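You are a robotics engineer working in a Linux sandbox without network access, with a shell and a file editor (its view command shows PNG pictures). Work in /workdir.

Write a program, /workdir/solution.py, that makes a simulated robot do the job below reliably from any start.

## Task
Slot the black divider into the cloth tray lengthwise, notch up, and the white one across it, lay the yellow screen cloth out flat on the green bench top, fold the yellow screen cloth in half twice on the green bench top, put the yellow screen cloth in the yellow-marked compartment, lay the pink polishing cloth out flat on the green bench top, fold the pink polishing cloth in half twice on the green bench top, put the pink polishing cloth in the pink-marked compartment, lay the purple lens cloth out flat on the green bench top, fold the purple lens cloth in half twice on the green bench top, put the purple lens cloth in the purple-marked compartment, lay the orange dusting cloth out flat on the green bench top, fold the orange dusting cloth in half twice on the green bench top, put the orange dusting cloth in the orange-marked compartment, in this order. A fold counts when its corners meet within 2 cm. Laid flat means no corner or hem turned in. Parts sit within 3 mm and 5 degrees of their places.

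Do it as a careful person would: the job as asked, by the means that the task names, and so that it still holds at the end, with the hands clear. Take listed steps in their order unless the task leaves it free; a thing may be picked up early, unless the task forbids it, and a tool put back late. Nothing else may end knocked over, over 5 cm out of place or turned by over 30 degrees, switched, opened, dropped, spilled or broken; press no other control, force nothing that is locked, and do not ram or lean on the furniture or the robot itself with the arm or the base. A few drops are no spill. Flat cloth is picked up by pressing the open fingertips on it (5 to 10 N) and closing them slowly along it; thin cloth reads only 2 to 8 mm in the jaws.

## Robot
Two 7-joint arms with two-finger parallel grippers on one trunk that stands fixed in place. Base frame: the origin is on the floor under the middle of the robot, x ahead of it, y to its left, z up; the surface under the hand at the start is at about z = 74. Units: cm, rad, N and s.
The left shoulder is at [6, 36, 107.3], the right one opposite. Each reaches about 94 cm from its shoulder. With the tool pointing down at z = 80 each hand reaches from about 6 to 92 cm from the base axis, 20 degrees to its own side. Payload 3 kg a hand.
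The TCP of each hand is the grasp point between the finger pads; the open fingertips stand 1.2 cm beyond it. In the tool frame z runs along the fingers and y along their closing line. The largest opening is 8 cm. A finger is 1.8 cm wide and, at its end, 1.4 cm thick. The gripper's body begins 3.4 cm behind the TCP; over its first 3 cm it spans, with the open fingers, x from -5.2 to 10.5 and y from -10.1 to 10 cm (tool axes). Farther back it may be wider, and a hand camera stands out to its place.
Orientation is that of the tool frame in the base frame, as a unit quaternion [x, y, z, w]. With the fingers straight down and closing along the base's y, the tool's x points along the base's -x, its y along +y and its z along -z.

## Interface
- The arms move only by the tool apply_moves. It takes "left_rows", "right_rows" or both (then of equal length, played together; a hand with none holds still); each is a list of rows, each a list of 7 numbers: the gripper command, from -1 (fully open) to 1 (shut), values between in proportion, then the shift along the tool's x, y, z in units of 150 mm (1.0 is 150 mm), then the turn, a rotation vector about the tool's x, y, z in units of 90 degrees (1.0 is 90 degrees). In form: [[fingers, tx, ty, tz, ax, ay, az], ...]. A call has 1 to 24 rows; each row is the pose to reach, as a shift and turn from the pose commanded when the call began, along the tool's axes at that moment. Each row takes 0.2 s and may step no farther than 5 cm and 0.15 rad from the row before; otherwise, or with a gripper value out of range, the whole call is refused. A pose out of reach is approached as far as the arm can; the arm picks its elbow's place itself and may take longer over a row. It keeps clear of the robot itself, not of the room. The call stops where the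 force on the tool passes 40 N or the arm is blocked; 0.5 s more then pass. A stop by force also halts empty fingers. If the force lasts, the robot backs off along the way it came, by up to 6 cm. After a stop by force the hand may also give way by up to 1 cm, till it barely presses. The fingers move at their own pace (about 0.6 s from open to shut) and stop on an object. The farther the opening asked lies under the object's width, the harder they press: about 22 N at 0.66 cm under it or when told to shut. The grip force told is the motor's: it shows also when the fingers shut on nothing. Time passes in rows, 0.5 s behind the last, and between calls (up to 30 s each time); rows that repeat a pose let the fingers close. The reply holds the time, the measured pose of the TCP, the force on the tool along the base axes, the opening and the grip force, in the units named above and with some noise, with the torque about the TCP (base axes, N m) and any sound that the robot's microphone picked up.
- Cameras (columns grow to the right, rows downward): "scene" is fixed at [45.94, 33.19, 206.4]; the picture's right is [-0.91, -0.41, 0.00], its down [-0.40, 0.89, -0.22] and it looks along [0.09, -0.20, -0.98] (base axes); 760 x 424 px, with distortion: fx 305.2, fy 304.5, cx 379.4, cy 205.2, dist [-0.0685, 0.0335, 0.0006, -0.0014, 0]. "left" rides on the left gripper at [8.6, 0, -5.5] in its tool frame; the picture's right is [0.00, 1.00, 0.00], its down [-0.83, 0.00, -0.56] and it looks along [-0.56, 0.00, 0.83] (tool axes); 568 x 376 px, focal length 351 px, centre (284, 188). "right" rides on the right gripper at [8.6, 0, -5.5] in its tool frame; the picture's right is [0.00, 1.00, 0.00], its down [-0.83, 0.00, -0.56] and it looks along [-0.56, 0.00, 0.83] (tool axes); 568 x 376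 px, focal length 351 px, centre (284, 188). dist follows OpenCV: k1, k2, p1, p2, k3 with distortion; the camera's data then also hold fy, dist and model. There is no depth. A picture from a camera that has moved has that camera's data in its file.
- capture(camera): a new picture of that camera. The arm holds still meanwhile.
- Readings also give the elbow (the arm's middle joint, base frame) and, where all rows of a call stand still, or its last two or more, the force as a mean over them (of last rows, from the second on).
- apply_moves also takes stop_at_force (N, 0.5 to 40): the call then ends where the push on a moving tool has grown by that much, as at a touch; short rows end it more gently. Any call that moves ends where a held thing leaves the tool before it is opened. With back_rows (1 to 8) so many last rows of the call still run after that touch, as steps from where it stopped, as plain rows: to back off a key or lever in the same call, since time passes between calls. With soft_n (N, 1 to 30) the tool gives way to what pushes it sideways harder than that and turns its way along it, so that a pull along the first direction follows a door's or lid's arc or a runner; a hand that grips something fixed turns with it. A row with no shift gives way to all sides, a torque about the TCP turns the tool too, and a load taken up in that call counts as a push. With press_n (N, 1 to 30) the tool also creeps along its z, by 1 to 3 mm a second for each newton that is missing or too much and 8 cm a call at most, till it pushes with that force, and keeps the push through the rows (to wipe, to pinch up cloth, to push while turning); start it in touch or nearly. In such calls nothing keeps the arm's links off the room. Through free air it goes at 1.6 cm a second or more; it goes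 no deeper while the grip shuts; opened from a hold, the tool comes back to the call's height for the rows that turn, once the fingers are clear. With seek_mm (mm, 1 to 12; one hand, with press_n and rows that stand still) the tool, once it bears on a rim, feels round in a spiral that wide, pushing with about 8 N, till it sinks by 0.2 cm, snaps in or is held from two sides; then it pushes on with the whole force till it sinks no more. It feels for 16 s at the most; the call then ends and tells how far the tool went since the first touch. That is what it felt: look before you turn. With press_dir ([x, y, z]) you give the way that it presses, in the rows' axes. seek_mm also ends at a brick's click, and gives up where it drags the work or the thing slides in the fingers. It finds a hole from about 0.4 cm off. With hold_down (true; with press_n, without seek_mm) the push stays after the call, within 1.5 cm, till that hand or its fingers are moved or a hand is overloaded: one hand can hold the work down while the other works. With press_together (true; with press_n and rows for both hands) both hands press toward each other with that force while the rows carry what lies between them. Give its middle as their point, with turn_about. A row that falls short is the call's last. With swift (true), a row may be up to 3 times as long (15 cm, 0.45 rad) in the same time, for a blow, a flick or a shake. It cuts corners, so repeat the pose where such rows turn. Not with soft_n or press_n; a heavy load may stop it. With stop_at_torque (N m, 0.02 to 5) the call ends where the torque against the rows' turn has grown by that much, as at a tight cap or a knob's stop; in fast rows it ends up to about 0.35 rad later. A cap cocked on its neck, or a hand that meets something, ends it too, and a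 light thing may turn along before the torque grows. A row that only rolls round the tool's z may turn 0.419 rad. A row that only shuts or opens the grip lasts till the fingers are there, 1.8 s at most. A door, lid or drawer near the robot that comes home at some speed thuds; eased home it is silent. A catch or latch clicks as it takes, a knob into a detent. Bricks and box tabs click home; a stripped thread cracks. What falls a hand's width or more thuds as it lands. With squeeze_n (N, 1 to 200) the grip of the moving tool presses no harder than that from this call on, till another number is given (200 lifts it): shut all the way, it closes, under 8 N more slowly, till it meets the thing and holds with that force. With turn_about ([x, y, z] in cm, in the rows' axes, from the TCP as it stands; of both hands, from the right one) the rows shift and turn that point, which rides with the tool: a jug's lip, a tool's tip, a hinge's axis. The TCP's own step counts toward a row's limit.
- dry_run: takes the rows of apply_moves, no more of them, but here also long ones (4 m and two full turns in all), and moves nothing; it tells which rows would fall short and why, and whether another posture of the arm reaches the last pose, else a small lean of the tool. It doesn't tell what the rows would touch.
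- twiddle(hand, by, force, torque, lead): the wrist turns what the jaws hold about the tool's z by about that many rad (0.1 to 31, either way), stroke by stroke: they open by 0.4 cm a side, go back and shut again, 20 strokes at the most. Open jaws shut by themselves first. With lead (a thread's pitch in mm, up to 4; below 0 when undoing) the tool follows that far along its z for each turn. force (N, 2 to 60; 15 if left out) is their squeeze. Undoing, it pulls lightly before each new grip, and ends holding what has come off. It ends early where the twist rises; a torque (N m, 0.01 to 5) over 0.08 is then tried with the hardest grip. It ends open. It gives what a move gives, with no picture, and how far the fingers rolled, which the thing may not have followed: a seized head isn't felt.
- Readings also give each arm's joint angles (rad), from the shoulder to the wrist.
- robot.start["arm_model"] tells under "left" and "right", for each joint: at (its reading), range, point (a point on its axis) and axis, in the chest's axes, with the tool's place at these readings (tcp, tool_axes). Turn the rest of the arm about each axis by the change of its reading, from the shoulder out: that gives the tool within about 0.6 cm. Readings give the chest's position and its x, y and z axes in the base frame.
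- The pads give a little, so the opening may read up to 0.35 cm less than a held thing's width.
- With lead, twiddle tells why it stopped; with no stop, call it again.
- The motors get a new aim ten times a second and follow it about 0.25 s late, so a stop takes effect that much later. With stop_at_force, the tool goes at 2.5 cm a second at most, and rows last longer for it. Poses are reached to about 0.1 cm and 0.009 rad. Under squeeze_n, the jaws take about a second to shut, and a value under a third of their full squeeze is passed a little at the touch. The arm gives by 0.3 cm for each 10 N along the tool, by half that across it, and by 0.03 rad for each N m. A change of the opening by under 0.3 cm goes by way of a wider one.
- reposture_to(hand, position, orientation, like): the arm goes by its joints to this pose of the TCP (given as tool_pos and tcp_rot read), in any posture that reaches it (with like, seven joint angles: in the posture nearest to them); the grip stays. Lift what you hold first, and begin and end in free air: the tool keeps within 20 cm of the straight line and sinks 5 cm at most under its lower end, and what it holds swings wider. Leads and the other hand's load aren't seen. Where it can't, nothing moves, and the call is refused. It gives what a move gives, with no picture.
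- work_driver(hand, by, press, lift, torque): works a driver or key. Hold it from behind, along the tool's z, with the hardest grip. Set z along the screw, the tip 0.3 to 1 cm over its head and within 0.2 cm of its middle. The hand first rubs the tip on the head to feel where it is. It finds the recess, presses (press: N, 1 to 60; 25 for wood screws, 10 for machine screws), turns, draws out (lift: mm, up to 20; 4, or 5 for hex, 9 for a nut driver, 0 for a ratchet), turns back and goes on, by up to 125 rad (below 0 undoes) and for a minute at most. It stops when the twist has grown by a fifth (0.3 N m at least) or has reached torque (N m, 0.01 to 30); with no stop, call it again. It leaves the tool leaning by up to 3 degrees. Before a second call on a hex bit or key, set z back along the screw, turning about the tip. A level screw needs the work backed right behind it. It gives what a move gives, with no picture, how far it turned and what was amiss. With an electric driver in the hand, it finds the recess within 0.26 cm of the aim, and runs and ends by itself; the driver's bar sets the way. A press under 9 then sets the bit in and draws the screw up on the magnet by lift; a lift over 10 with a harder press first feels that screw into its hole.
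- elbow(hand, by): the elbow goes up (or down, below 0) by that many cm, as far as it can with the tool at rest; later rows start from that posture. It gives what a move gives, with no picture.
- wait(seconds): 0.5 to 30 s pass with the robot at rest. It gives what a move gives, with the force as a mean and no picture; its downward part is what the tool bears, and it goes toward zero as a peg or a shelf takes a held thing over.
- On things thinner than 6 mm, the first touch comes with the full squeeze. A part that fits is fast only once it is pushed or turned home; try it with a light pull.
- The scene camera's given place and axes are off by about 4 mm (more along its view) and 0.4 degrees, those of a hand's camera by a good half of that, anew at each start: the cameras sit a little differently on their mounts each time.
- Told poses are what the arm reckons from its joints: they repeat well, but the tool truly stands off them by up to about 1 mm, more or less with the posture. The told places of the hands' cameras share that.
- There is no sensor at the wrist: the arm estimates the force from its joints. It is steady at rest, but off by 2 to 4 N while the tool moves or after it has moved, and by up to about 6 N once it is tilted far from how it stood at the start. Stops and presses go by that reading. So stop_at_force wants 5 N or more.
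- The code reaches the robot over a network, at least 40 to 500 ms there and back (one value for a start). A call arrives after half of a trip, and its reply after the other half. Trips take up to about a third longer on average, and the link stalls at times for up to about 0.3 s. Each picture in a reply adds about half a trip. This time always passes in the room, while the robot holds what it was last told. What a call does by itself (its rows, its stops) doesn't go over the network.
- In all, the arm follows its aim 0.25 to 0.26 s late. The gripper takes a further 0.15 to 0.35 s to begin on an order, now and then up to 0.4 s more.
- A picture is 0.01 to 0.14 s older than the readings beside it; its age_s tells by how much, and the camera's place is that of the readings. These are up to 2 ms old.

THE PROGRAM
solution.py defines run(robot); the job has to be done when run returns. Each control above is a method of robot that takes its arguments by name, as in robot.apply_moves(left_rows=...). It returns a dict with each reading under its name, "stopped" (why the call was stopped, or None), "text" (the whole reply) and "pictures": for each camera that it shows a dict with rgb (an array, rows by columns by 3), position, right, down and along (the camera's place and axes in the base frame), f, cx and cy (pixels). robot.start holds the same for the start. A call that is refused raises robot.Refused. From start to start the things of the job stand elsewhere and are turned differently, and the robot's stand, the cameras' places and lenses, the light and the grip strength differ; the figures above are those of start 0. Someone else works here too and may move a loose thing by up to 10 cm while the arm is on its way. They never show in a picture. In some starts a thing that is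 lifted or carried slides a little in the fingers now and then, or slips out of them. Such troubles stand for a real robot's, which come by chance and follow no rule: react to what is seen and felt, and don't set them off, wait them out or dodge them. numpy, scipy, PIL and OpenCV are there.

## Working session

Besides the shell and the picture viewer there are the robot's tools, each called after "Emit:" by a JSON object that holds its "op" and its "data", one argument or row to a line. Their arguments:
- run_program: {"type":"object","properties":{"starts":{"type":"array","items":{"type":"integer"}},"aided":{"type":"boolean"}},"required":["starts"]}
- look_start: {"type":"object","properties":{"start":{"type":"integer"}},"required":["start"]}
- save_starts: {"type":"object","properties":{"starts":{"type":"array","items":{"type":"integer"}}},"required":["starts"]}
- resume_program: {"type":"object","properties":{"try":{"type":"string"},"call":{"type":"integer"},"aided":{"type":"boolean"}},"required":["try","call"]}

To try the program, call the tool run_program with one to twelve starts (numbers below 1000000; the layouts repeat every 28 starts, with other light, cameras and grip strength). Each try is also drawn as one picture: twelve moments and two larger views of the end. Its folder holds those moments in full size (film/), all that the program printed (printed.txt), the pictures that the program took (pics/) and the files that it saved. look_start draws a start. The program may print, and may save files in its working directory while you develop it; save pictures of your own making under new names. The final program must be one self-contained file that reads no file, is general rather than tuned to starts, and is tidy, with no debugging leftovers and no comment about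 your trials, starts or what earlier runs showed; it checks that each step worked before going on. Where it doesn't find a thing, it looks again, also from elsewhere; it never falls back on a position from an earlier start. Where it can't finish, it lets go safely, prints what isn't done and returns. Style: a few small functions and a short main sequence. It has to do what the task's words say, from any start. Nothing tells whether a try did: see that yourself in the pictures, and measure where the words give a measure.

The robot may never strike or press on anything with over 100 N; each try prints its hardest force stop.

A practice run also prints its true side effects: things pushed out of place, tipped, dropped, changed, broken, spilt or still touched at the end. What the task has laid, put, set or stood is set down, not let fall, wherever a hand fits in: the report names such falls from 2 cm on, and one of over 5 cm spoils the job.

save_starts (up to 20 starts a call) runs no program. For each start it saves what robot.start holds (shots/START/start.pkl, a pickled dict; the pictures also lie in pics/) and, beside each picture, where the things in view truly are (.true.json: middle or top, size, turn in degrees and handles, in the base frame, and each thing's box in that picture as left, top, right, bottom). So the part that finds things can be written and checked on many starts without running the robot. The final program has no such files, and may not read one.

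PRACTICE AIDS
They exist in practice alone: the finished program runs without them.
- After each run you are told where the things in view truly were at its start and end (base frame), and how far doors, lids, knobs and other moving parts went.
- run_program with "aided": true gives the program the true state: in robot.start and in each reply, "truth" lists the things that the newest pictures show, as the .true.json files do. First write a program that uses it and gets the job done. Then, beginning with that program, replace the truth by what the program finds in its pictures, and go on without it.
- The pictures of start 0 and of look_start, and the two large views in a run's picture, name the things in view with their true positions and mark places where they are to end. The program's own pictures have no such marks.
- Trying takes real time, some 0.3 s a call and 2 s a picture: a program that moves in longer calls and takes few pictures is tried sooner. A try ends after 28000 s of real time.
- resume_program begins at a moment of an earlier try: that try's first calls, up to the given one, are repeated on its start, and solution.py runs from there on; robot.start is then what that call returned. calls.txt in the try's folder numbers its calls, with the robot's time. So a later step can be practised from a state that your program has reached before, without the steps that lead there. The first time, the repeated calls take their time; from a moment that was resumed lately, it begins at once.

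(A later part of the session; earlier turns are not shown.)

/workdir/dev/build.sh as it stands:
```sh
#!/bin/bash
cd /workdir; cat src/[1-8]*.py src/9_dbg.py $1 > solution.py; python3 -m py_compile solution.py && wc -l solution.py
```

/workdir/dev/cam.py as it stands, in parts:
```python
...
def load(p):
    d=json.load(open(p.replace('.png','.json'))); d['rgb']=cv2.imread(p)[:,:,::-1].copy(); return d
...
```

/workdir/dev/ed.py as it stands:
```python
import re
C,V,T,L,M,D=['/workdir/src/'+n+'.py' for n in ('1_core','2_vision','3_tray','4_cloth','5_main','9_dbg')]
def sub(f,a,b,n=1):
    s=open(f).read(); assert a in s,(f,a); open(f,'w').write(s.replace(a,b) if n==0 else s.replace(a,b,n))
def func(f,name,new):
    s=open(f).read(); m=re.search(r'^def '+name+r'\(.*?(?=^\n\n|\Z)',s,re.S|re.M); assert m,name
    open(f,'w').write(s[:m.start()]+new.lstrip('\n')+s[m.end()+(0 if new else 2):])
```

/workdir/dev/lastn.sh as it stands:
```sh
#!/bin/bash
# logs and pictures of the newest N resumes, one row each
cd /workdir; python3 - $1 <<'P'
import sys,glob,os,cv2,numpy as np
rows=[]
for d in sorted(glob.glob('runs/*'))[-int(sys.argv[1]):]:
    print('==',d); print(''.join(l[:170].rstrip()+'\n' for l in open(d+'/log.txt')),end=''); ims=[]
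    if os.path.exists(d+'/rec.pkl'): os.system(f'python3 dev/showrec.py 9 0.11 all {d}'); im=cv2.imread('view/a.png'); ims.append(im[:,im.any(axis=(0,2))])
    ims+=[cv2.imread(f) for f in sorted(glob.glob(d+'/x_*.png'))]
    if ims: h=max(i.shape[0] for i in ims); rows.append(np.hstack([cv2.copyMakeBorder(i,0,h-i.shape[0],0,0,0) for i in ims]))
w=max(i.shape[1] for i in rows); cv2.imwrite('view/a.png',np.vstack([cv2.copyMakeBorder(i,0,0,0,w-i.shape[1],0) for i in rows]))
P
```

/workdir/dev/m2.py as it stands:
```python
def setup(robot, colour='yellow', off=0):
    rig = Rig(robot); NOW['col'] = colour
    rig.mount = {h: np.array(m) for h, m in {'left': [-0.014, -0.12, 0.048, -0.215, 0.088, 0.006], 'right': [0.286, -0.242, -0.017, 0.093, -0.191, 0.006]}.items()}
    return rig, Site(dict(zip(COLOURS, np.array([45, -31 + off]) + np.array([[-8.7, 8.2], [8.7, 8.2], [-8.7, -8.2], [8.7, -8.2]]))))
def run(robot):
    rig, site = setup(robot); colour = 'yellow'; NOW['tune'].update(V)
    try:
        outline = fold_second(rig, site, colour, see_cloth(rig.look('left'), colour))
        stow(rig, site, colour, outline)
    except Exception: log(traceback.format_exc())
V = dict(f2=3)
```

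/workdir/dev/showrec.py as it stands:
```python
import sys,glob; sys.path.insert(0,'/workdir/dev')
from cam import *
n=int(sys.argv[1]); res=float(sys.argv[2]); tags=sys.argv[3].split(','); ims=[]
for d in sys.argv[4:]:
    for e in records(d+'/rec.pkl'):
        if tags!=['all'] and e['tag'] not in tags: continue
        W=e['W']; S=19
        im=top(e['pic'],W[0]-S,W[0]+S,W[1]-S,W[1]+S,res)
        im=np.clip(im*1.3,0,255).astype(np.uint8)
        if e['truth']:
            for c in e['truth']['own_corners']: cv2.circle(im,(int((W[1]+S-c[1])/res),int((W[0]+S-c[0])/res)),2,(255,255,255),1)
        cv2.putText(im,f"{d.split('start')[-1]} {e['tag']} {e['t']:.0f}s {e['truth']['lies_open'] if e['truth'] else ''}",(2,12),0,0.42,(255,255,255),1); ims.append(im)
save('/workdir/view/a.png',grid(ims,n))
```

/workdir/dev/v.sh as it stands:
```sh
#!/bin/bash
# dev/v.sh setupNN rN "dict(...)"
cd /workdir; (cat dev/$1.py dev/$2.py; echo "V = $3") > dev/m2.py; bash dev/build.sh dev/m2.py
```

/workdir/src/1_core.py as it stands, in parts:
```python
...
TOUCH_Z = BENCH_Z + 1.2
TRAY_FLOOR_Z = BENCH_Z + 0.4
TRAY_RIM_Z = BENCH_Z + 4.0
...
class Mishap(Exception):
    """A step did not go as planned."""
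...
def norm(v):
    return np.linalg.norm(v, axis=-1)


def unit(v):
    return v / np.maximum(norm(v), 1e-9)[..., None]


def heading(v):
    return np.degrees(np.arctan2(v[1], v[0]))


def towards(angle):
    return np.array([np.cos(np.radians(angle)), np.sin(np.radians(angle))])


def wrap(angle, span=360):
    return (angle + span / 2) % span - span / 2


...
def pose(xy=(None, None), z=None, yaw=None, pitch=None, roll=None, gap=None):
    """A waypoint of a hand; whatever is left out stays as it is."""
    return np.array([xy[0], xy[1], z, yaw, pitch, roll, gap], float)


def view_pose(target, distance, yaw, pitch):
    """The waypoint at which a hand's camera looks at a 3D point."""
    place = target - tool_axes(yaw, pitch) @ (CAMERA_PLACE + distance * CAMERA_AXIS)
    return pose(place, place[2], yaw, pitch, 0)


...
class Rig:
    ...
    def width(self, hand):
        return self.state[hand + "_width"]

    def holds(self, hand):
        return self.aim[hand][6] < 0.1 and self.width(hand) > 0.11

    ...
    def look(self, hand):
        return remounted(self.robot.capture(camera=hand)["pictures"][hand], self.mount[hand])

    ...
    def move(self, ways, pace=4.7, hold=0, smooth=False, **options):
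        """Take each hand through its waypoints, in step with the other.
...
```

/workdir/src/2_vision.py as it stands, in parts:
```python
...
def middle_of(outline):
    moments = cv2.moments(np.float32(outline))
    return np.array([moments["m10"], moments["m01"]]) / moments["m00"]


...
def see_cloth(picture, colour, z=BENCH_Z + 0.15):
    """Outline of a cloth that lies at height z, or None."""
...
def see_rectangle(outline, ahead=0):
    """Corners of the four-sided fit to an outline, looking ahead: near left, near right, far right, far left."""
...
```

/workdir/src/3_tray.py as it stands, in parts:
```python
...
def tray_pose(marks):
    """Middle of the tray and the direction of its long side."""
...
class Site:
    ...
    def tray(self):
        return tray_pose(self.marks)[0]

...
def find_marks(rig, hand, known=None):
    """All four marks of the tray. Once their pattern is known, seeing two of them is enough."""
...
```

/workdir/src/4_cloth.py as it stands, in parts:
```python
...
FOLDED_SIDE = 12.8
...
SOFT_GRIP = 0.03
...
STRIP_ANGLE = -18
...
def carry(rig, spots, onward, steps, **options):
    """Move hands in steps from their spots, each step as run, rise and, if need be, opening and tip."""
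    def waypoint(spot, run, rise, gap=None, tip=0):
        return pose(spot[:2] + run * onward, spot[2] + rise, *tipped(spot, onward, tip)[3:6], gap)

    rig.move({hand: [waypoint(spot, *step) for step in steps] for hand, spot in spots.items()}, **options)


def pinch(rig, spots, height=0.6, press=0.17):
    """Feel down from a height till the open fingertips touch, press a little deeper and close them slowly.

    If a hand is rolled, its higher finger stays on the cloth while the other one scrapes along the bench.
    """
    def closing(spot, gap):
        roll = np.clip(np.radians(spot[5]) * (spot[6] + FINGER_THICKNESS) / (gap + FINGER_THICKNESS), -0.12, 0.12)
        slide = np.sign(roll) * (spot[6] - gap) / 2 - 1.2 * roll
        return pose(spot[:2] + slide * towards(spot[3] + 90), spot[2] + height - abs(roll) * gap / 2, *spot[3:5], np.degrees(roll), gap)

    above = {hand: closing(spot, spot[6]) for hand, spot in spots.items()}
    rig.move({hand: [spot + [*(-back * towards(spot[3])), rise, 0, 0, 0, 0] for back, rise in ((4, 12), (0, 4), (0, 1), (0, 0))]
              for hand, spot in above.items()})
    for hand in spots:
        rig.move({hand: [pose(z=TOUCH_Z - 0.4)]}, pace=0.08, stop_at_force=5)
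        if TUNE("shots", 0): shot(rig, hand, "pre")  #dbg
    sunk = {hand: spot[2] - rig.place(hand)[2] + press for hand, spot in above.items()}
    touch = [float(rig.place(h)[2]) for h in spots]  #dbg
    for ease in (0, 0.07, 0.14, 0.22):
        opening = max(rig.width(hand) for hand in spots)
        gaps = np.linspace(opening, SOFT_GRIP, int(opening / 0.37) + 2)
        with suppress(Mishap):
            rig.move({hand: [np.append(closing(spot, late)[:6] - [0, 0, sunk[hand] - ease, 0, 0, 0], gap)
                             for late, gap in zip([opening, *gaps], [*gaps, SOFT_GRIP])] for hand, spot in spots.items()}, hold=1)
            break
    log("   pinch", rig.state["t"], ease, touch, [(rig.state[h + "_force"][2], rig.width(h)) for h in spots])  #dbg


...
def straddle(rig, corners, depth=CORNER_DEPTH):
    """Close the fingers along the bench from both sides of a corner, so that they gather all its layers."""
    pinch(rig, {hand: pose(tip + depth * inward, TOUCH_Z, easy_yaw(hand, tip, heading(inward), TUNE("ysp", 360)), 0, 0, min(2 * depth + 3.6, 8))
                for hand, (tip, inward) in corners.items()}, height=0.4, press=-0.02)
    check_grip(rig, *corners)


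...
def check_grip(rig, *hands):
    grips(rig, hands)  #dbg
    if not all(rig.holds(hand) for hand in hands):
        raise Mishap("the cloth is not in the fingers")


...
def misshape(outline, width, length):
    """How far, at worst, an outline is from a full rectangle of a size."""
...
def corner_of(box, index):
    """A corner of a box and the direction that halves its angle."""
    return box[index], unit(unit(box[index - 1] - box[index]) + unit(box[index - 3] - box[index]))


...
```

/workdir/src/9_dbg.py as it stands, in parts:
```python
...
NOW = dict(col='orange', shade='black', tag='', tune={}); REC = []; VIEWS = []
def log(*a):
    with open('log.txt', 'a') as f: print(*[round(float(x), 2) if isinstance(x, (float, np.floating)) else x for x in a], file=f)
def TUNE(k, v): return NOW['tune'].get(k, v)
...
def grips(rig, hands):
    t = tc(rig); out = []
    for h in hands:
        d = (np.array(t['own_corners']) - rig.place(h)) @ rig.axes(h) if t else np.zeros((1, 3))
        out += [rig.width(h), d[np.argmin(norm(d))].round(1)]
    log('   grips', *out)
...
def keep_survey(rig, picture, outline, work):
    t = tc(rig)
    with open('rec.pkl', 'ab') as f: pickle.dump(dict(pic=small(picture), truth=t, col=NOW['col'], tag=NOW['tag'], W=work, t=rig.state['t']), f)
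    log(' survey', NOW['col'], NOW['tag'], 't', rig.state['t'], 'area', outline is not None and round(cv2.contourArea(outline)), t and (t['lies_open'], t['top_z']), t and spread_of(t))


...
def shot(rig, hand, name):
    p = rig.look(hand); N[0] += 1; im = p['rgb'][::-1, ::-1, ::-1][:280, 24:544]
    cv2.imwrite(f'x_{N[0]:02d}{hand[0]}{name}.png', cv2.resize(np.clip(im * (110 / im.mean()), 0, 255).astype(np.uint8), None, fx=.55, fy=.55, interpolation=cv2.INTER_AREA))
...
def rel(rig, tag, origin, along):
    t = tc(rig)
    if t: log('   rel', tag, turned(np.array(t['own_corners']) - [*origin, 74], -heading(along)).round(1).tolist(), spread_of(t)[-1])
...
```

```bash
cd /workdir && python3 - <<'P'
import cv2,numpy as np,glob
a=cv2.imread('view/c.png'); a=a[:,a.any(axis=(0,2))]
b=np.vstack([cv2.imread(f) for f in sorted(glob.glob('runs/063_start32/x_0[456]*'))])
h=max(a.shape[0],b.shape[0]); cv2.imwrite('view/a.png',np.hstack([cv2.copyMakeBorder(i,0,h-i.shape[0],0,0,0) for i in (a,b)]))
P
cut -c1-150 runs/068_start32/trace.txt | tail -9; python3 - <<'P'
import pickle,glob
s=pickle.load(open(sorted(glob.glob('/workdir/shots/*/start.pkl'))[0],'rb'))
m=s['arm_model']['right']; print(m.keys() if isinstance(m,dict) else type(m)); print([j['range'] for j in m['joints']] if 'joints' in m else m)
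P
cat dev/t1.py | head -60
```

```text
407.3 r [ 36.59   6.1   75.56 117.38   0.22  -6.98   0.29] F[-3.1 -1.4  4.5] q[ 0.96  0.54 -0.04  2.34 -0.2   0.15 -0.92] {} 
410.6 r [ 47.6   11.82  96.07 117.33   0.08   0.31   0.26] F[-0.9 -0.7 -0.8] q[ 0.72  0.38  0.15  1.85 -0.07  0.92 -1.15] {} 
416.2 r [ 31.17 -24.88  96.36 -23.54   0.34   0.07   0.26] F[1.2 0.6 0.2] q[ 0.13 -0.8   0.37  3.04  0.34  0.89  0.59] {} 
418.6 r [ 28.76 -30.19  96.69 -45.03  -0.04   0.11   0.26] F[ 0.4  1.4 -0.7] q[-0.7  -1.65  1.08  3.03  1.09  1.7   0.18] {} 
420.6 l [ 36.21   9.2  100.54 -90.09  34.9    0.03   7.96] F[-1.4 -0.2 -0.7] q[ 1.1  -0.52 -0.49  2.85  0.59  0.46 -1.44] {} 
421.6 r [ 28.96 -30.16  95.4  -45.03  -0.27  -0.24   0.26] F[-0.4  0.1  0.6] q[-0.74 -1.72  1.17  3.03  1.18  1.77  0.15] {} 
427.1 r [ 40.4  -18.65  78.49 -45.18  -0.04   0.11   2.99] F[ 0.1  0.6 -1. ] q[-1.01 -1.41  1.82  2.61  1.71  1.31  0.31] {} 
429.1 r [ 42.13 -16.83  85.66 -44.77   0.04  -0.11   2.99] F[-0.6  0.7 -1.8] q[-1.   -1.4   1.62  2.57  1.51  1.4   0.36] {} 
431.9 r [ 33.32 -22.74 103.19  -0.08 -19.92   0.22   8.01] F[ 0.9 -0.1  1.4] q[-0.92 -1.18  1.05  2.56  0.8   1.82 -0.42] {} 
dict_keys(['at', 'range', 'point', 'axis', 'slides', 'tcp', 'tool_axes'])
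{'at': [0.02391, -0.29828, 0.08081, 2.5796, 0.03072, 0.85957, 0.07994], 'range': [[-2.86234, 2.86234], [-1.72788, 1.72788], [-2.86234, 2.86234], [0.10472, 3.03687], [-2.86234, 2.86234], [-0.57596, 3.12414], [-3.64774, 2.07694]], 'point': [[6.0, -36.0, 0.0], [6.0, -36.0, 0.0], [-3.28, -36.22, 30.21], [4.56, -35.37, 32.62], [38.9, -32.33, 13.8], [38.9, -32.33, 13.8], [47.67, -31.62, 3.1]], 'axis': [[0.0, 0.0, 1.0], [-0.0239, 0.9997, 0.0], [-0.2937, -0.007, 0.9559], [-0.101, 0.9946, -0.0237], [0.7551, 0.0611, -0.6528], [-0.0811, 0.9967, -0.0005], [0.0, -0.0005, -1.0]], 'slides': [False, False, False, False, False, False, False], 'tcp': [47.67, -31.63, -6.9], 'tool_axes': [[-1.0, -0.0011, 0.0], [-0.0012, 1.0, -0.0005], [0.0, -0.0005, -1.0]]}
exec(open('/workdir/dev/mock.py').read())
Mock.elbow=lambda s,hand,by: s.s
H=[e for s in (1,3) for e in pickle.load(open(f'/workdir/runs/012_start{s}/hang.pkl','rb'))]
shapes=[]
for e in H:
    sh=np.mgrid[-13:13:0.3,-13:13:0.3,-36:-4:0.3].reshape(3,-1).T; g=np.r_[HANG_AXIS,HANG_Z]
    miss=[]
    for i,turn in ((1,-60),(2,-30),(4,30),(6,90)):
        p=e['views'][i]['pic']; m=cv2.drawContours(np.zeros((376,568),np.uint8),[max(contours(tint_mask(p,'yellow',True)),key=cv2.contourArea)],0,1,-1)
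        miss.append(beside(p,m,g+turned(sh,-SIDE[e['holder']]*turn)))
    a,b=np.sort(miss,0).swapaxes(0,1); miss=np.maximum(a[-2],b[-1])
    mg=miss[np.argmin(sh[:,2]+3*miss)]+.3; shapes.append((sh[miss<mg],mg))
def box(x0,x1,y0,y1):
    c=np.array([[x0,y0],[x1,y0],[x1,y1],[x0,y1],[x0,y0]]); return np.float32(np.vstack([np.linspace(c[i],c[i+1],100) for i in range(4)]))
real_shape=hanging_shape; lying_corner=lambda rig,h,c,o: rig.place(h)[:2]-6*towards(STRIP_ANGLE)
for off in (-10,0,10):
    print('off',off); rig=Rig(Mock()); tray=np.array([45,-31.+off]); marks=dict(zip(COLOURS,tray+np.array([[-8.7,8.2],[8.7,8.2],[-8.7,-8.2],[8.7,-8.2]])))
    site=Site(marks); y=site.work[1]; see_marks=lambda p: marks; shot=lambda *a:0
    seq=[shapes[0],shapes[1]] if off else [shapes[0],shapes[0],shapes[1]]
    hanging_mask=lambda p,c: np.ones((376,568),np.uint8); beside=lambda p,m,x: np.array([10.*(x[:,2]<HANG_Z+seq[0][0][:,2].min())]*2)
    hanging_shape=lambda *a: (real_shape(*a),seq.pop(0))[1]
    def rb(c,l,w,a): return np.float32(c+turned(box(-l/2,l/2,-w/2,w/2),a))
    W=site.work; m=marks['purple']; O=[box(50,63,off+35,off+50),rb(W+[2,0],14,25,0),rb(W,25,25,0),rb(W,25,12.8,STRIP_ANGLE),rb(W-6*towards(STRIP_ANGLE),12.8,12.8,STRIP_ANGLE),rb(m,12.8,12.8,0)]
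    see_cloth=lambda p,c,*a: O.pop(0) if c=='purple' else None
    do_cloth(rig,site,'purple'); set_down(rig,site); print(rig.state['t'])
```

View /workdir/view/a.png

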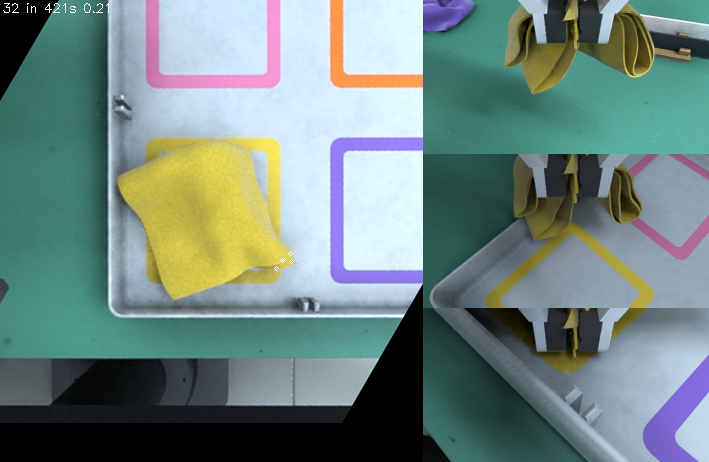

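```bash
cd /workdir && sed -n '150,158p' runs/066_start32/calls.txt | cut -c1-50; python3 - <<'P'
exec(open('dev/ed.py').read())
func(L,'stow','''def tow(rig, tail, stops):
    """Draw a folded cloth by its corner through some 3D stops, the right hand turning with the cloth that trails it."""
    stops, yaw, way = [rig.place("right"), *stops], rig.aim["right"][3], []
    for place in np.vstack([np.linspace(a, b, int(norm(b - a) / 1.2) + 2)[1:] for a, b in zip(stops, stops[1:])]):
        tail = place[:2] + 7 * unit(tail - place[:2])
        yaw += wrap(heading(tail - place[:2]) - yaw)
        way.append(pose(place, place[2], yaw, -14, 0))
    rig.move({"right": way})
    check_grip(rig, "right")


def stow(rig, site, colour, outline):
    """Take the folded cloth by its four corners and draw it over the rim into its compartment."""
    site.marks = find_marks(rig, "right", site.marks)
    place, depth, h = site.marks[TUNE("to", colour)], TUNE("depth2", 2.0), TUNE("h", 1)
    box = see_rectangle(outline, STRIP_ANGLE)
    straddle(rig, {"right": corner_of(box, 1)}, depth)
    inward = towards(wrap(tray_pose(site.marks)[1], 90) + 90 + 45 * np.sign(place[0] - site.tray[0]))
    end = place - (FOLDED_SIDE / 2 ** 0.5 - depth) * inward
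    bend, over = end + 25 * inward, TRAY_RIM_Z + 2.2
    entry = np.array([bend[0], max(bend[1], site.tray[1] + 22)])
    stops = [((rig.place("right")[:2] + entry) / 2, over - 1), (entry, over), (bend, over), (end + 10 * inward, over), (end, TOUCH_Z + 0.4 + h)]
    tow(rig, box.mean(axis=0), [np.append(*stop) for stop in stops])
    shot(rig, "right", "in"); rel(rig, "in", end, inward)  #dbg
    carry(rig, {"right": rig.aim["right"].copy()}, inward, [(0, 0, 1), (0, 0, 2), (0, 0, 3), (0, 0), (0, 0), (0, 4, 3), (0, 12, 8)], pace=2)
    rig.move({"right": [view_pose(np.append(place, TRAY_FLOOR_Z), 38, 60, -30)]})
    picture = rig.look("right")
    outline = see_cloth(picture, colour, TRAY_FLOOR_Z + 0.8)
    NOW["tag"] = "in"; keep_survey(rig, picture, outline, place); rel(rig, "stowed", end, inward)  #dbg
    if outline is None or norm(middle_of(outline) - place) > 2.5 or misshape(outline, FOLDED_SIDE, FOLDED_SIDE) > 1.5:
        raise Mishap("the cloth does not lie folded in its compartment")
''')
open('dev/r11.py','w').write('''def run(robot):
    rig, site = setup(robot); colour = 'yellow'; NOW['tune'].update(V)
    try:
        stow(rig, site, colour, see_cloth(rig.look('left'), colour))
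    except Exception: log(traceback.format_exc().split('\\n')[-4:])
''')
P
bash dev/v.sh setup32 r11 "dict()"
```

```text
150 374.8 s apply_moves
151 374.9 s capture
152 377.4 s apply_moves
153 379.3 s reposture_to
154 382.2 s reposture_to
155 382.3 s capture
156 385.1 s apply_moves
157 385.2 s capture
158 389.3 s apply_moves
1194 solution.py
```

Emit:
{"op": "resume_program", "data": {
  "try": "066_start32",
  "call": 155,
  "aided": true
}}

```text
start 32: the program ran to its end; ended at 413 s after 12 calls; force stops 0; side effects: none; picture: runs/069_start32/film.png
truly, at the start (base frame, cm): black divider middle [68.6, 5.7, 76.5], turned -80.0 degrees; white divider middle [73.8, 6.6, 76.5], turned -80.0 degrees; yellow screen cloth middle [35.2, 27.4, 75.7], its own corners [[38.9, 26.5, 74.1], [34.3, 35.1, 74.1], [31.3, 21.8, 74.6], [36.6, 16.1, 74.2]], 22% lying open; green bench top top [63.0, 2.5, 74.0], turned 90.0 degrees; yellow-marked compartment top [36.3, -22.8, 74.4], turned -90.0 degrees; pink polishing cloth middle [37.8, 51.6, 75.8], its own corners [[39.9, 44.9, 74.1], [32.3, 53.0, 74.1], [33.4, 63.5, 74.1], [42.4, 48.2, 74.2]], 38% lying open; pink-marked compartment top [53.7, -22.8, 74.4], turned -90.0 degrees; purple lens cloth middle [59.2, 52.7, 75.5], its own corners [[61.9, 57.5, 74.1], [56.0, 63.1, 74.1], [49.4, 58.6, 75.8], [58.7, 49.1, 74.1]], 38% lying open; purple-marked compartment top [36.3, -39.2, 74.4], turned -90.0 degrees; orange dusting cloth middle [64.5, 19.1, 77.4], its own corners [[62.5, 12.9, 74.9], [57.1, 19.4, 74.1], [61.9, 18.4, 78.7], [74.6, 16.9, 77.0]], 23% lying open; orange-marked compartment top [53.7, -39.2, 74.4], turned -90.0 degrees; divider stand middle [71.2, 6.1, 75.0], turned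 -80.0 degrees; cloth tray middle [45.0, -31.0, 76.0], turned -90.0 degrees
truly, at the end (base frame, cm): black divider middle [68.6, 5.8, 76.5], turned -80.0 degrees; white divider middle [73.7, 6.6, 76.5], turned -80.0 degrees; yellow screen cloth middle [34.3, -22.2, 75.8], its own corners [[30.1, -29.2, 76.4], [30.8, -29.3, 77.1], [30.8, -28.8, 75.8], [30.5, -28.7, 75.8]], 22% lying open; green bench top top [63.0, 2.5, 74.0], turned 90.0 degrees; yellow-marked compartment top [36.3, -22.8, 74.4], turned -90.0 degrees; pink polishing cloth middle [37.8, 51.6, 75.8], its own corners [[39.9, 44.9, 74.1], [32.3, 53.0, 74.1], [33.4, 63.5, 74.1], [42.4, 48.2, 74.2]], 38% lying open; pink-marked compartment top [53.7, -22.8, 74.4], turned -90.0 degrees; purple lens cloth middle [59.2, 52.7, 75.5], its own corners [[61.9, 57.5, 74.1], [56.0, 63.1, 74.1], [49.4, 58.6, 75.8], [58.7, 49.1, 74.1]], 38% lying open; purple-marked compartment top [36.3, -39.2, 74.4], turned -90.0 degrees; orange dusting cloth middle [84.3, 33.4, 76.1], its own corners [[79.6, 31.6, 74.1], [77.7, 32.6, 74.1], [78.4, 37.2, 74.2], [85.6, 31.7, 74.1]], 25% lying open; orange-marked compartment top [53.7, -39.2, 74.4], turned -90.0 degrees; cloth tray middle [45.0, -31.0, 76.0], turned -90.0 degrees
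```

```bash
cd /workdir && bash dev/lastn.sh 1
```

```text
== runs/069_start32
   marks {'yellow': array([ 36.27, -22.73]), 'pink': array([ 53.7, -22.7]), 'purple': array([ 36.29, -39.16]), 'orange': array([ 53.72, -39.14])}
   pinch 398.0 0 [75.2] [(1.7, 0.55)]
   grips 0.55 [ 1.2 -0.   0.2]
   grips 0.47 [ 1.  -0.1  0.7]
   rel in [[-1.5, 0.1, 3.3], [-0.5, -0.9, 4.3], [-1.1, -0.1, 2.2], [-1.3, 0.0, 2.5]] 2.3
 survey yellow in t 412.9 area 161 (0.22, 78.2) [0.3 0.9 1.  1.  1.4 1.5]
   rel stowed [[-1.9, -0.2, 2.4], [-1.5, -0.8, 3.1], [-1.1, -0.4, 1.8], [-1.3, -0.1, 1.8]] 1.5
  shape [12.74 12.65 13.19 12.24] blunt 1.74 ragged 1.76
['  File "solution.py", line 1056, in stow', '    raise Mishap("the cloth does not lie folded in its compartment")', '<run_path>.Mishap: the cloth does not lie folded in
```

View /workdir/view/a.png

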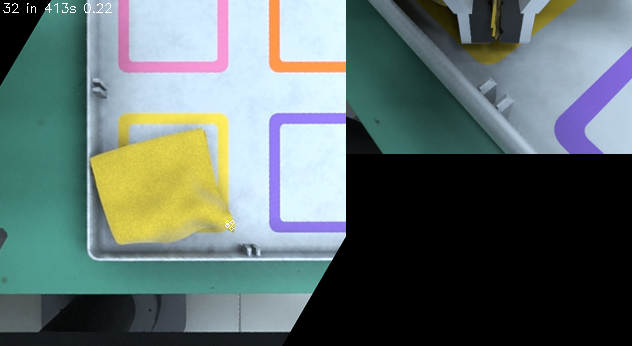

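```bash
cd /workdir; python3 - <<'P'
exec(open('dev/ed.py').read())
sub(L,'''def pinch(rig, spots, height=0.6, press=0.17):''','''def pinch(rig, spots, height=0.6, press=0.17, grip=SOFT_GRIP):''')
sub(L,'''np.linspace(opening, SOFT_GRIP, int(opening / 0.37) + 2)''','''np.linspace(opening, grip, int((opening - grip) / 0.37) + 2)''')
sub(L,'''[*gaps, SOFT_GRIP])]''','''[*gaps, grip])]''')
sub(L,'''height=0.4, press=-0.02)''','''height=0.4, press=-0.02, grip=TUNE("grip", SOFT_GRIP))''')
sub(C,'''return self.aim[hand][6] < 0.1 and self.width(hand) > 0.11''','''return self.aim[hand][6] < 1 and self.width(hand) > 0.11''')
sub(D,'''out += [rig.width(h), ''','''out += [rig.width(h), rig.state[h + '_grasp_force'], ''')
P
bash dev/v.sh setup32 r11 "dict(grip=0.9,to='pink')"
```

```text
1194 solution.py
```

Emit:
{"op": "resume_program", "data": {
  "try": "066_start32",
  "call": 155,
  "aided": true
}}

```text
start 32: the program ran to its end; ended at 419 s after 12 calls; force stops 0; side effects: none; picture: runs/070_start32/film.png
truly, at the start (base frame, cm): black divider middle [68.6, 5.7, 76.5], turned -80.0 degrees; white divider middle [73.8, 6.6, 76.5], turned -80.0 degrees; yellow screen cloth middle [35.2, 27.4, 75.7], its own corners [[38.9, 26.5, 74.1], [34.3, 35.1, 74.1], [31.3, 21.8, 74.6], [36.6, 16.1, 74.2]], 22% lying open; green bench top top [63.0, 2.5, 74.0], turned 90.0 degrees; yellow-marked compartment top [36.3, -22.8, 74.4], turned -90.0 degrees; pink polishing cloth middle [37.8, 51.6, 75.8], its own corners [[39.9, 44.9, 74.1], [32.3, 53.0, 74.1], [33.4, 63.5, 74.1], [42.4, 48.2, 74.2]], 38% lying open; pink-marked compartment top [53.7, -22.8, 74.4], turned -90.0 degrees; purple lens cloth middle [59.2, 52.7, 75.5], its own corners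 [[61.9, 57.5, 74.1], [56.0, 63.1, 74.1], [49.4, 58.6, 75.8], [58.7, 49.1, 74.1]], 38% lying open; purple-marked compartment top [36.3, -39.2, 74.4], turned -90.0 degrees; orange dusting cloth middle [64.5, 19.1, 77.4], its own corners [[62.5, 12.9, 74.9], [57.1, 19.4, 74.1], [61.9, 18.4, 78.7], [74.6, 16.9, 77.0]], 23% lying open; orange-marked compartment top [53.7, -39.2, 74.4], turned -90.0 degrees; divider stand middle [71.2, 6.1, 75.0], turned -80.0 degrees; cloth tray middle [45.0, -31.0, 76.0], turned -90.0 degrees
truly, at the end (base frame, cm): black divider middle [68.6, 5.8, 76.5], turned -80.0 degrees; white divider middle [73.7, 6.6, 76.5], turned -80.0 degrees; yellow screen cloth middle [50.9, -20.1, 76.0], its own corners [[57.9, -27.0, 74.8], [57.8, -27.7, 75.8], [55.3, -22.2, 74.5], [56.0, -23.1, 74.5]], 21% lying open; green bench top top [63.0, 2.5, 74.0], turned 90.0 degrees; yellow-marked compartment top [36.3, -22.8, 74.4], turned -90.0 degrees; pink polishing cloth middle [37.8, 51.6, 75.8], its own corners [[39.9, 44.9, 74.1], [32.3, 53.0, 74.1], [33.4, 63.5, 74.1], [42.4, 48.2, 74.2]], 38% lying open; pink-marked compartment top [53.7, -22.8, 74.4], turned -90.0 degrees; purple lens cloth middle [59.2, 52.7, 75.5], its own corners [[61.9, 57.5, 74.1], [56.0, 63.1, 74.1], [49.4, 58.6, 75.8], [58.7, 49.1, 74.1]], 38% lying open; orange dusting cloth middle [84.3, 33.4, 76.1], its own corners [[79.6, 31.6, 74.1], [77.7, 32.6, 74.1], [78.4, 37.2, 74.2], [85.6, 31.7, 74.1]], 25% lying open; orange-marked compartment top [53.7, -39.2, 74.4], turned -90.0 degrees; cloth tray middle [45.0, -31.0, 76.0], turned -90.0 degrees; divider stand middle [71.2, 6.2, 75.0], turned -80.0 degrees
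```

```bash
cd /workdir && bash dev/lastn.sh 1
```

```text
== runs/070_start32
   marks {'yellow': array([ 36.22, -22.71]), 'pink': array([ 53.63, -22.69]), 'purple': array([ 36.24, -39.12]), 'orange': array([ 53.65, -39.1 ])}
   pinch 404.2 0 [75.19] [(1.3, 0.99)]
   grips 0.99 0.6 [ 0.9 -0.4 -0. ]
   grips 0.78 0.0 [-0.9  0.1  0.6]
   rel in [[1.0, 0.0, 0.8], [0.7, 0.0, 1.8], [6.2, -1.5, 0.5], [5.1, -1.4, 0.5]] 5.9
 survey yellow in t 419.2 area 264 (0.21, 79.4) [1.1 1.2 4.3 5.1 5.5 6.2]
   rel stowed [[1.0, 0.0, 0.8], [0.6, 0.6, 1.8], [6.2, -1.5, 0.5], [5.1, -1.4, 0.5]] 6.2
['  File "solution.py", line 1056, in stow', '    raise Mishap("the cloth does not lie folded in its compartment")', '<run_path>.Mishap: the cloth does not lie folded in
```

View /workdir/view/a.png

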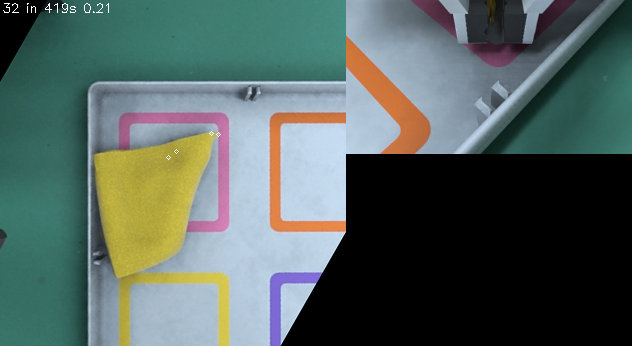

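```bash
cd /workdir; for d in runs/031_*; do echo == $d; grep -v "marks\|calib\|MOUNT\|pinch\|grips" $d/log.txt | sed 's/array//g' | cut -c1-150 | head -19; done | head -100
```

```text
== runs/031_start32
   elbow 12.2 1.8 left [0.737, 0.401, 0.698] [1.281, 0.321, 0.033] 0.05 None
   bars black [(([68.7,  5.7]), 99.09145259857178, 22.77801999440657)]
   bars black [(([68.53,  6.51]), 99.44493389129639, 21.401350100604873)]
   notch 61.92 0.48 -0.84
   bars white [(([74.46,  3.4 ]), 99.51270008087158, 25.33909004610057)]
   bars white [(([74.38,  2.92]), 99.77659606933594, 24.725332134609047)]
   notch 119.79 0.4 3.68
   bars black [(([68.65,  5.39]), 99.32544040679932, 20.472064820797968)]
   bars black [(([68.58,  5.71]), 99.36075496673584, 19.7170485264152)]
   notch 52.6 0.48 -0.04
divider black right [68.59  5.67] 99.36 [ 0.02 -0.02]
  took 0.36
    lifted 73.6 [69.24  1.71 85.03] F [ 1.1  0.  -0.7] ([68.6, 5.7, 84.5], -81.0, 0) [45.0, -31.0]
  tray [ 44.93 -30.95] 0.07
    over 79.2 [ 40.56 -30.99  82.66] F [0.7 0.4 1.1] ([44.5, -31.0, 81.8], -180.0, 3) [45.0, -31.0]
    down 81.3 [ 40.5  -30.92  80.08] F [-0.1 -0.6  0.1] ([44.5, -30.9, 79.4], -180.0, 1) [45.0, -31.0]
MISHAP 81.3 ('black',) the black divider did not go home
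   bars black []
   bars black []
== runs/031_start38
   elbow 12.6 2.2 left [0.48, 0.311, 0.881] [1.21, 0.211, 0.044] 0.05 None
   bars black [(([67.62,  8.33]), 96.27022171020508, 22.66303235797488)]
   bars black [(([67.73,  8.23]), 95.79214811325073, 21.15903966237056)]
   notch 55.16 0.48 0.32
   bars white [(([72.74,  9.25]), 96.95064163208008, 31.880424579620446)]
   bars white [(([72.81,  9.16]), 97.02511072158813, 31.422155707652685)]
   notch 118.89 0.4 0.0
   bars black [(([67.57,  8.24]), 96.6174259185791, 21.434743646854173)]
   bars black [(([67.66,  7.56]), 96.69273042678833, 21.77901340341076)]
   notch 5.13 7.36 1.91
   bars black [(([67.71,  8.39]), 95.1618595123291, 21.47578513148741)]
   notch 30.07 0.04 3.94
   bars black [(([67.64,  8.17]), 96.11463975906372, 21.3886130383841)]
   notch 4.85 7.68 -1.97
   bars black [(([67.89,  6.89]), 96.48217678070068, 23.934917937127622)]
   bars black [(([67.62,  9.12]), 95.66173219680786, 24.26855893543803)]
   notch 35.85 0.44 3.46
   bars black [(([67.47,  9.51]), 96.2451720237732, 21.64545432602085)]
   bars black [(([67.69,  8.23]), 96.02562618255615, 20.80481210884686)]
== runs/031_start50
   elbow 13.3 2.0 left [0.688, 0.375, 0.74] [1.29, 0.293, 0.017] 0.01 None
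   bars black [(([68.95, -6.85]), 79.55671691894531, 33.01135399708376)]
   bars black [(([68.94, -6.7 ]), 79.59024047851562, 33.28066390295946)]
   notch 73.08 0.48 0.0
   bars white [(([74.3 , -7.71]), 79.6850814819336, 32.04978559225318)]
   bars white [(([74.3 , -7.64]), 79.86404418945312, 31.929127096346562)]
   notch 96.39 0.44 -0.02
   bars black [(([69.01, -6.98]), 79.68025970458984, 33.01222245880015)]
   bars black [(([69.01, -6.74]), 79.58531188964844, 33.24426953674827)]
   notch 70.88 0.48 0.04
divider black right [69.02 -6.7 ] 79.59 [-0.09 -0.1 ]
  took 0.36
    lifted 69.7 [ 68.26 -10.62  85.  ] F [-0.7 -0.3 -0.6] ([69.0, -6.8, 84.5], -101.0, 0) [45.0, -31.0]
  tray [ 45.08 -30.8 ] -0.09
    over 75.4 [ 40.79 -30.84  82.74] F [ 0.2  0.1 -1. ] ([44.7, -30.8, 82.0], -180.0, 4) [45.0, -31.0]
    dipped 77.1 [ 40.68 -30.76  79.92] F [-0.2  0.7 -1.1] ([44.6, -30.8, 79.2], 180.0, 3) [45.0, -31.0]
    level 78.8 [ 41.17 -30.91  79.12] F [-0.7 -4.6 -0.6] ([45.1, -30.9, 78.6], -180.0, 1) [45.0, -31.0]
    down 81.4 [ 41.07 -30.87  76.82] F [ 1.8 -4.1 -2.3] ([45.0, -30.9, 76.3], 180.0, 0) [45.0, -30.9]
    pressed True -0.02 86.7 [ 41.11 -30.84  78.98] F [-0.3 -1.2 -0.2] ([45.0, -30.9, 76.1], 180.0, 0) [45.0, -30.9]
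== runs/031_start57
   elbow 14.6 2.4 left [0.634, 0.443, 0.843] [1.295, 0.319, 0.021] 0.01 None
   bars black [(([ 68.29, -10.99]), 79.53482055664062, 23.024402851641614)]
   bars black [(([ 68.39, -10.42]), 79.4542236328125, 25.004085404167576)]
   notch 100.52 0.44 -0.18
   bars white [(([ 73.61, -11.63]), 79.90895080566406, 31.867404251967233)]
   bars white [(([ 73.61, -11.55]), 79.95458221435547, 31.740559494250427)]
   notch 114.64 0.44 0.02
   bars black [(([ 68.17, -11.93]), 79.67943572998047, 24.40402901946836)]
   bars black [(([ 68.39, -10.64]), 79.46186828613281, 23.31228285329685)]
   notch 97.66 0.48 0.04
divider black right [ 68.39 -10.6 ] 79.46 [ 0.02 -0.11]
  took 0.33
    lifted 74.8 [ 67.66 -14.56  84.97] F [ 0.2  2.6 -1.6] ([68.4, -10.6, 84.5], -101.0, 0) [45.0, -31.0]
  tray [ 44.9  -31.01] -0.03
    over 81.1 [ 40.53 -30.95  82.71] F [-1.6  1.8  0.3] ([44.4, -30.9, 81.9], 180.0, 3) [45.0, -31.0]
    dipped 83.0 [ 40.58 -30.96  80.02] F [-0.7  1.2  0.8] ([44.5, -30.9, 79.3], 180.0, 3) [45.0, -31.0]
    level 84.8 [ 40.97 -31.05  79.13] F [2.  1.2 0.3] ([44.9, -31.0, 78.6], -180.0, 0) [45.0, -31.0]
    down 87.7 [ 40.94 -31.    76.65] F [ 2.4 -0.2  0.3] ([44.9, -30.9, 76.1], -180.0, 0) [45.0, -31.0]
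    pressed True 0.03 93.1 [ 40.89 -31.05  79.03] F [-0.6  0.7  1.2] ([44.9, -30.9, 76.1], -180.0, 0) [45.0, -31.0]
== runs/031_start61
   elbow 15.5 2.3 left [0.654, 0.414, 0.803] [1.283, 0.311, 0.033] 0.03 None
   bars black [(([69.17, -4.47]), 76.991943359375, 33.06200812210518)]
   bars black [(([69.19, -4.22]), 77.00152587890625, 33.58909173823054)]
   notch 100.22 0.52 0.02
   bars white [(([74.6 , -5.48]), 77.19317626953125, 32.31949000404882)]
   bars white [(([74.48, -5.4 ]), 77.1380844116211, 32.1946967272782)]
   notch 70.4 0.4 0.0
   bars black [(([69.19, -4.51]), 76.79129028320312, 33.04337344885341)]
   bars black [(([69.18, -4.13]), 76.9497299194336, 33.552427962509164)]
   notch 88.71 0.56 -0.04
divider black right [69.17 -4.17] 76.95 [-0.07 -0.25]
  took 0.36
    lifted 78.6 [68.19 -8.11 84.97] F [0.4 0.5 0.2] ([69.1, -4.3, 84.5], -103.0, 0) [45.0, -31.0]
  tray [ 44.98 -30.88] 0.12
    over 85.6 [ 40.73 -30.85  82.74] F [-1.8  1.   1.6] ([44.7, -30.9, 82.1], 180.0, 3) [45.0, -31.0]
    dipped 87.6 [ 40.58 -30.85  80.06] F [-2.2  1.8  5.8] ([44.5, -30.9, 79.5], 180.0, 1) [45.0, -31.0]
    level 89.5 [ 41.02 -30.96  79.03] F [-0.2  1.5  1.5] ([45.0, -31.0, 78.6], -180.0, 1) [45.0, -31.0]
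    down 92.6 [ 41.01 -30.9   76.56] F [0.6 0.8 1.2] ([45.0, -30.9, 76.1], -180.0, 0) [45.0, -31.0]
    pressed True 0.07 98.2 [ 40.98 -30.88  79.07] F [ 0.8 -0.2  2.4] ([45.0, -30.9, 76.1], -180.0, 0) [45.0, -31.0]
```

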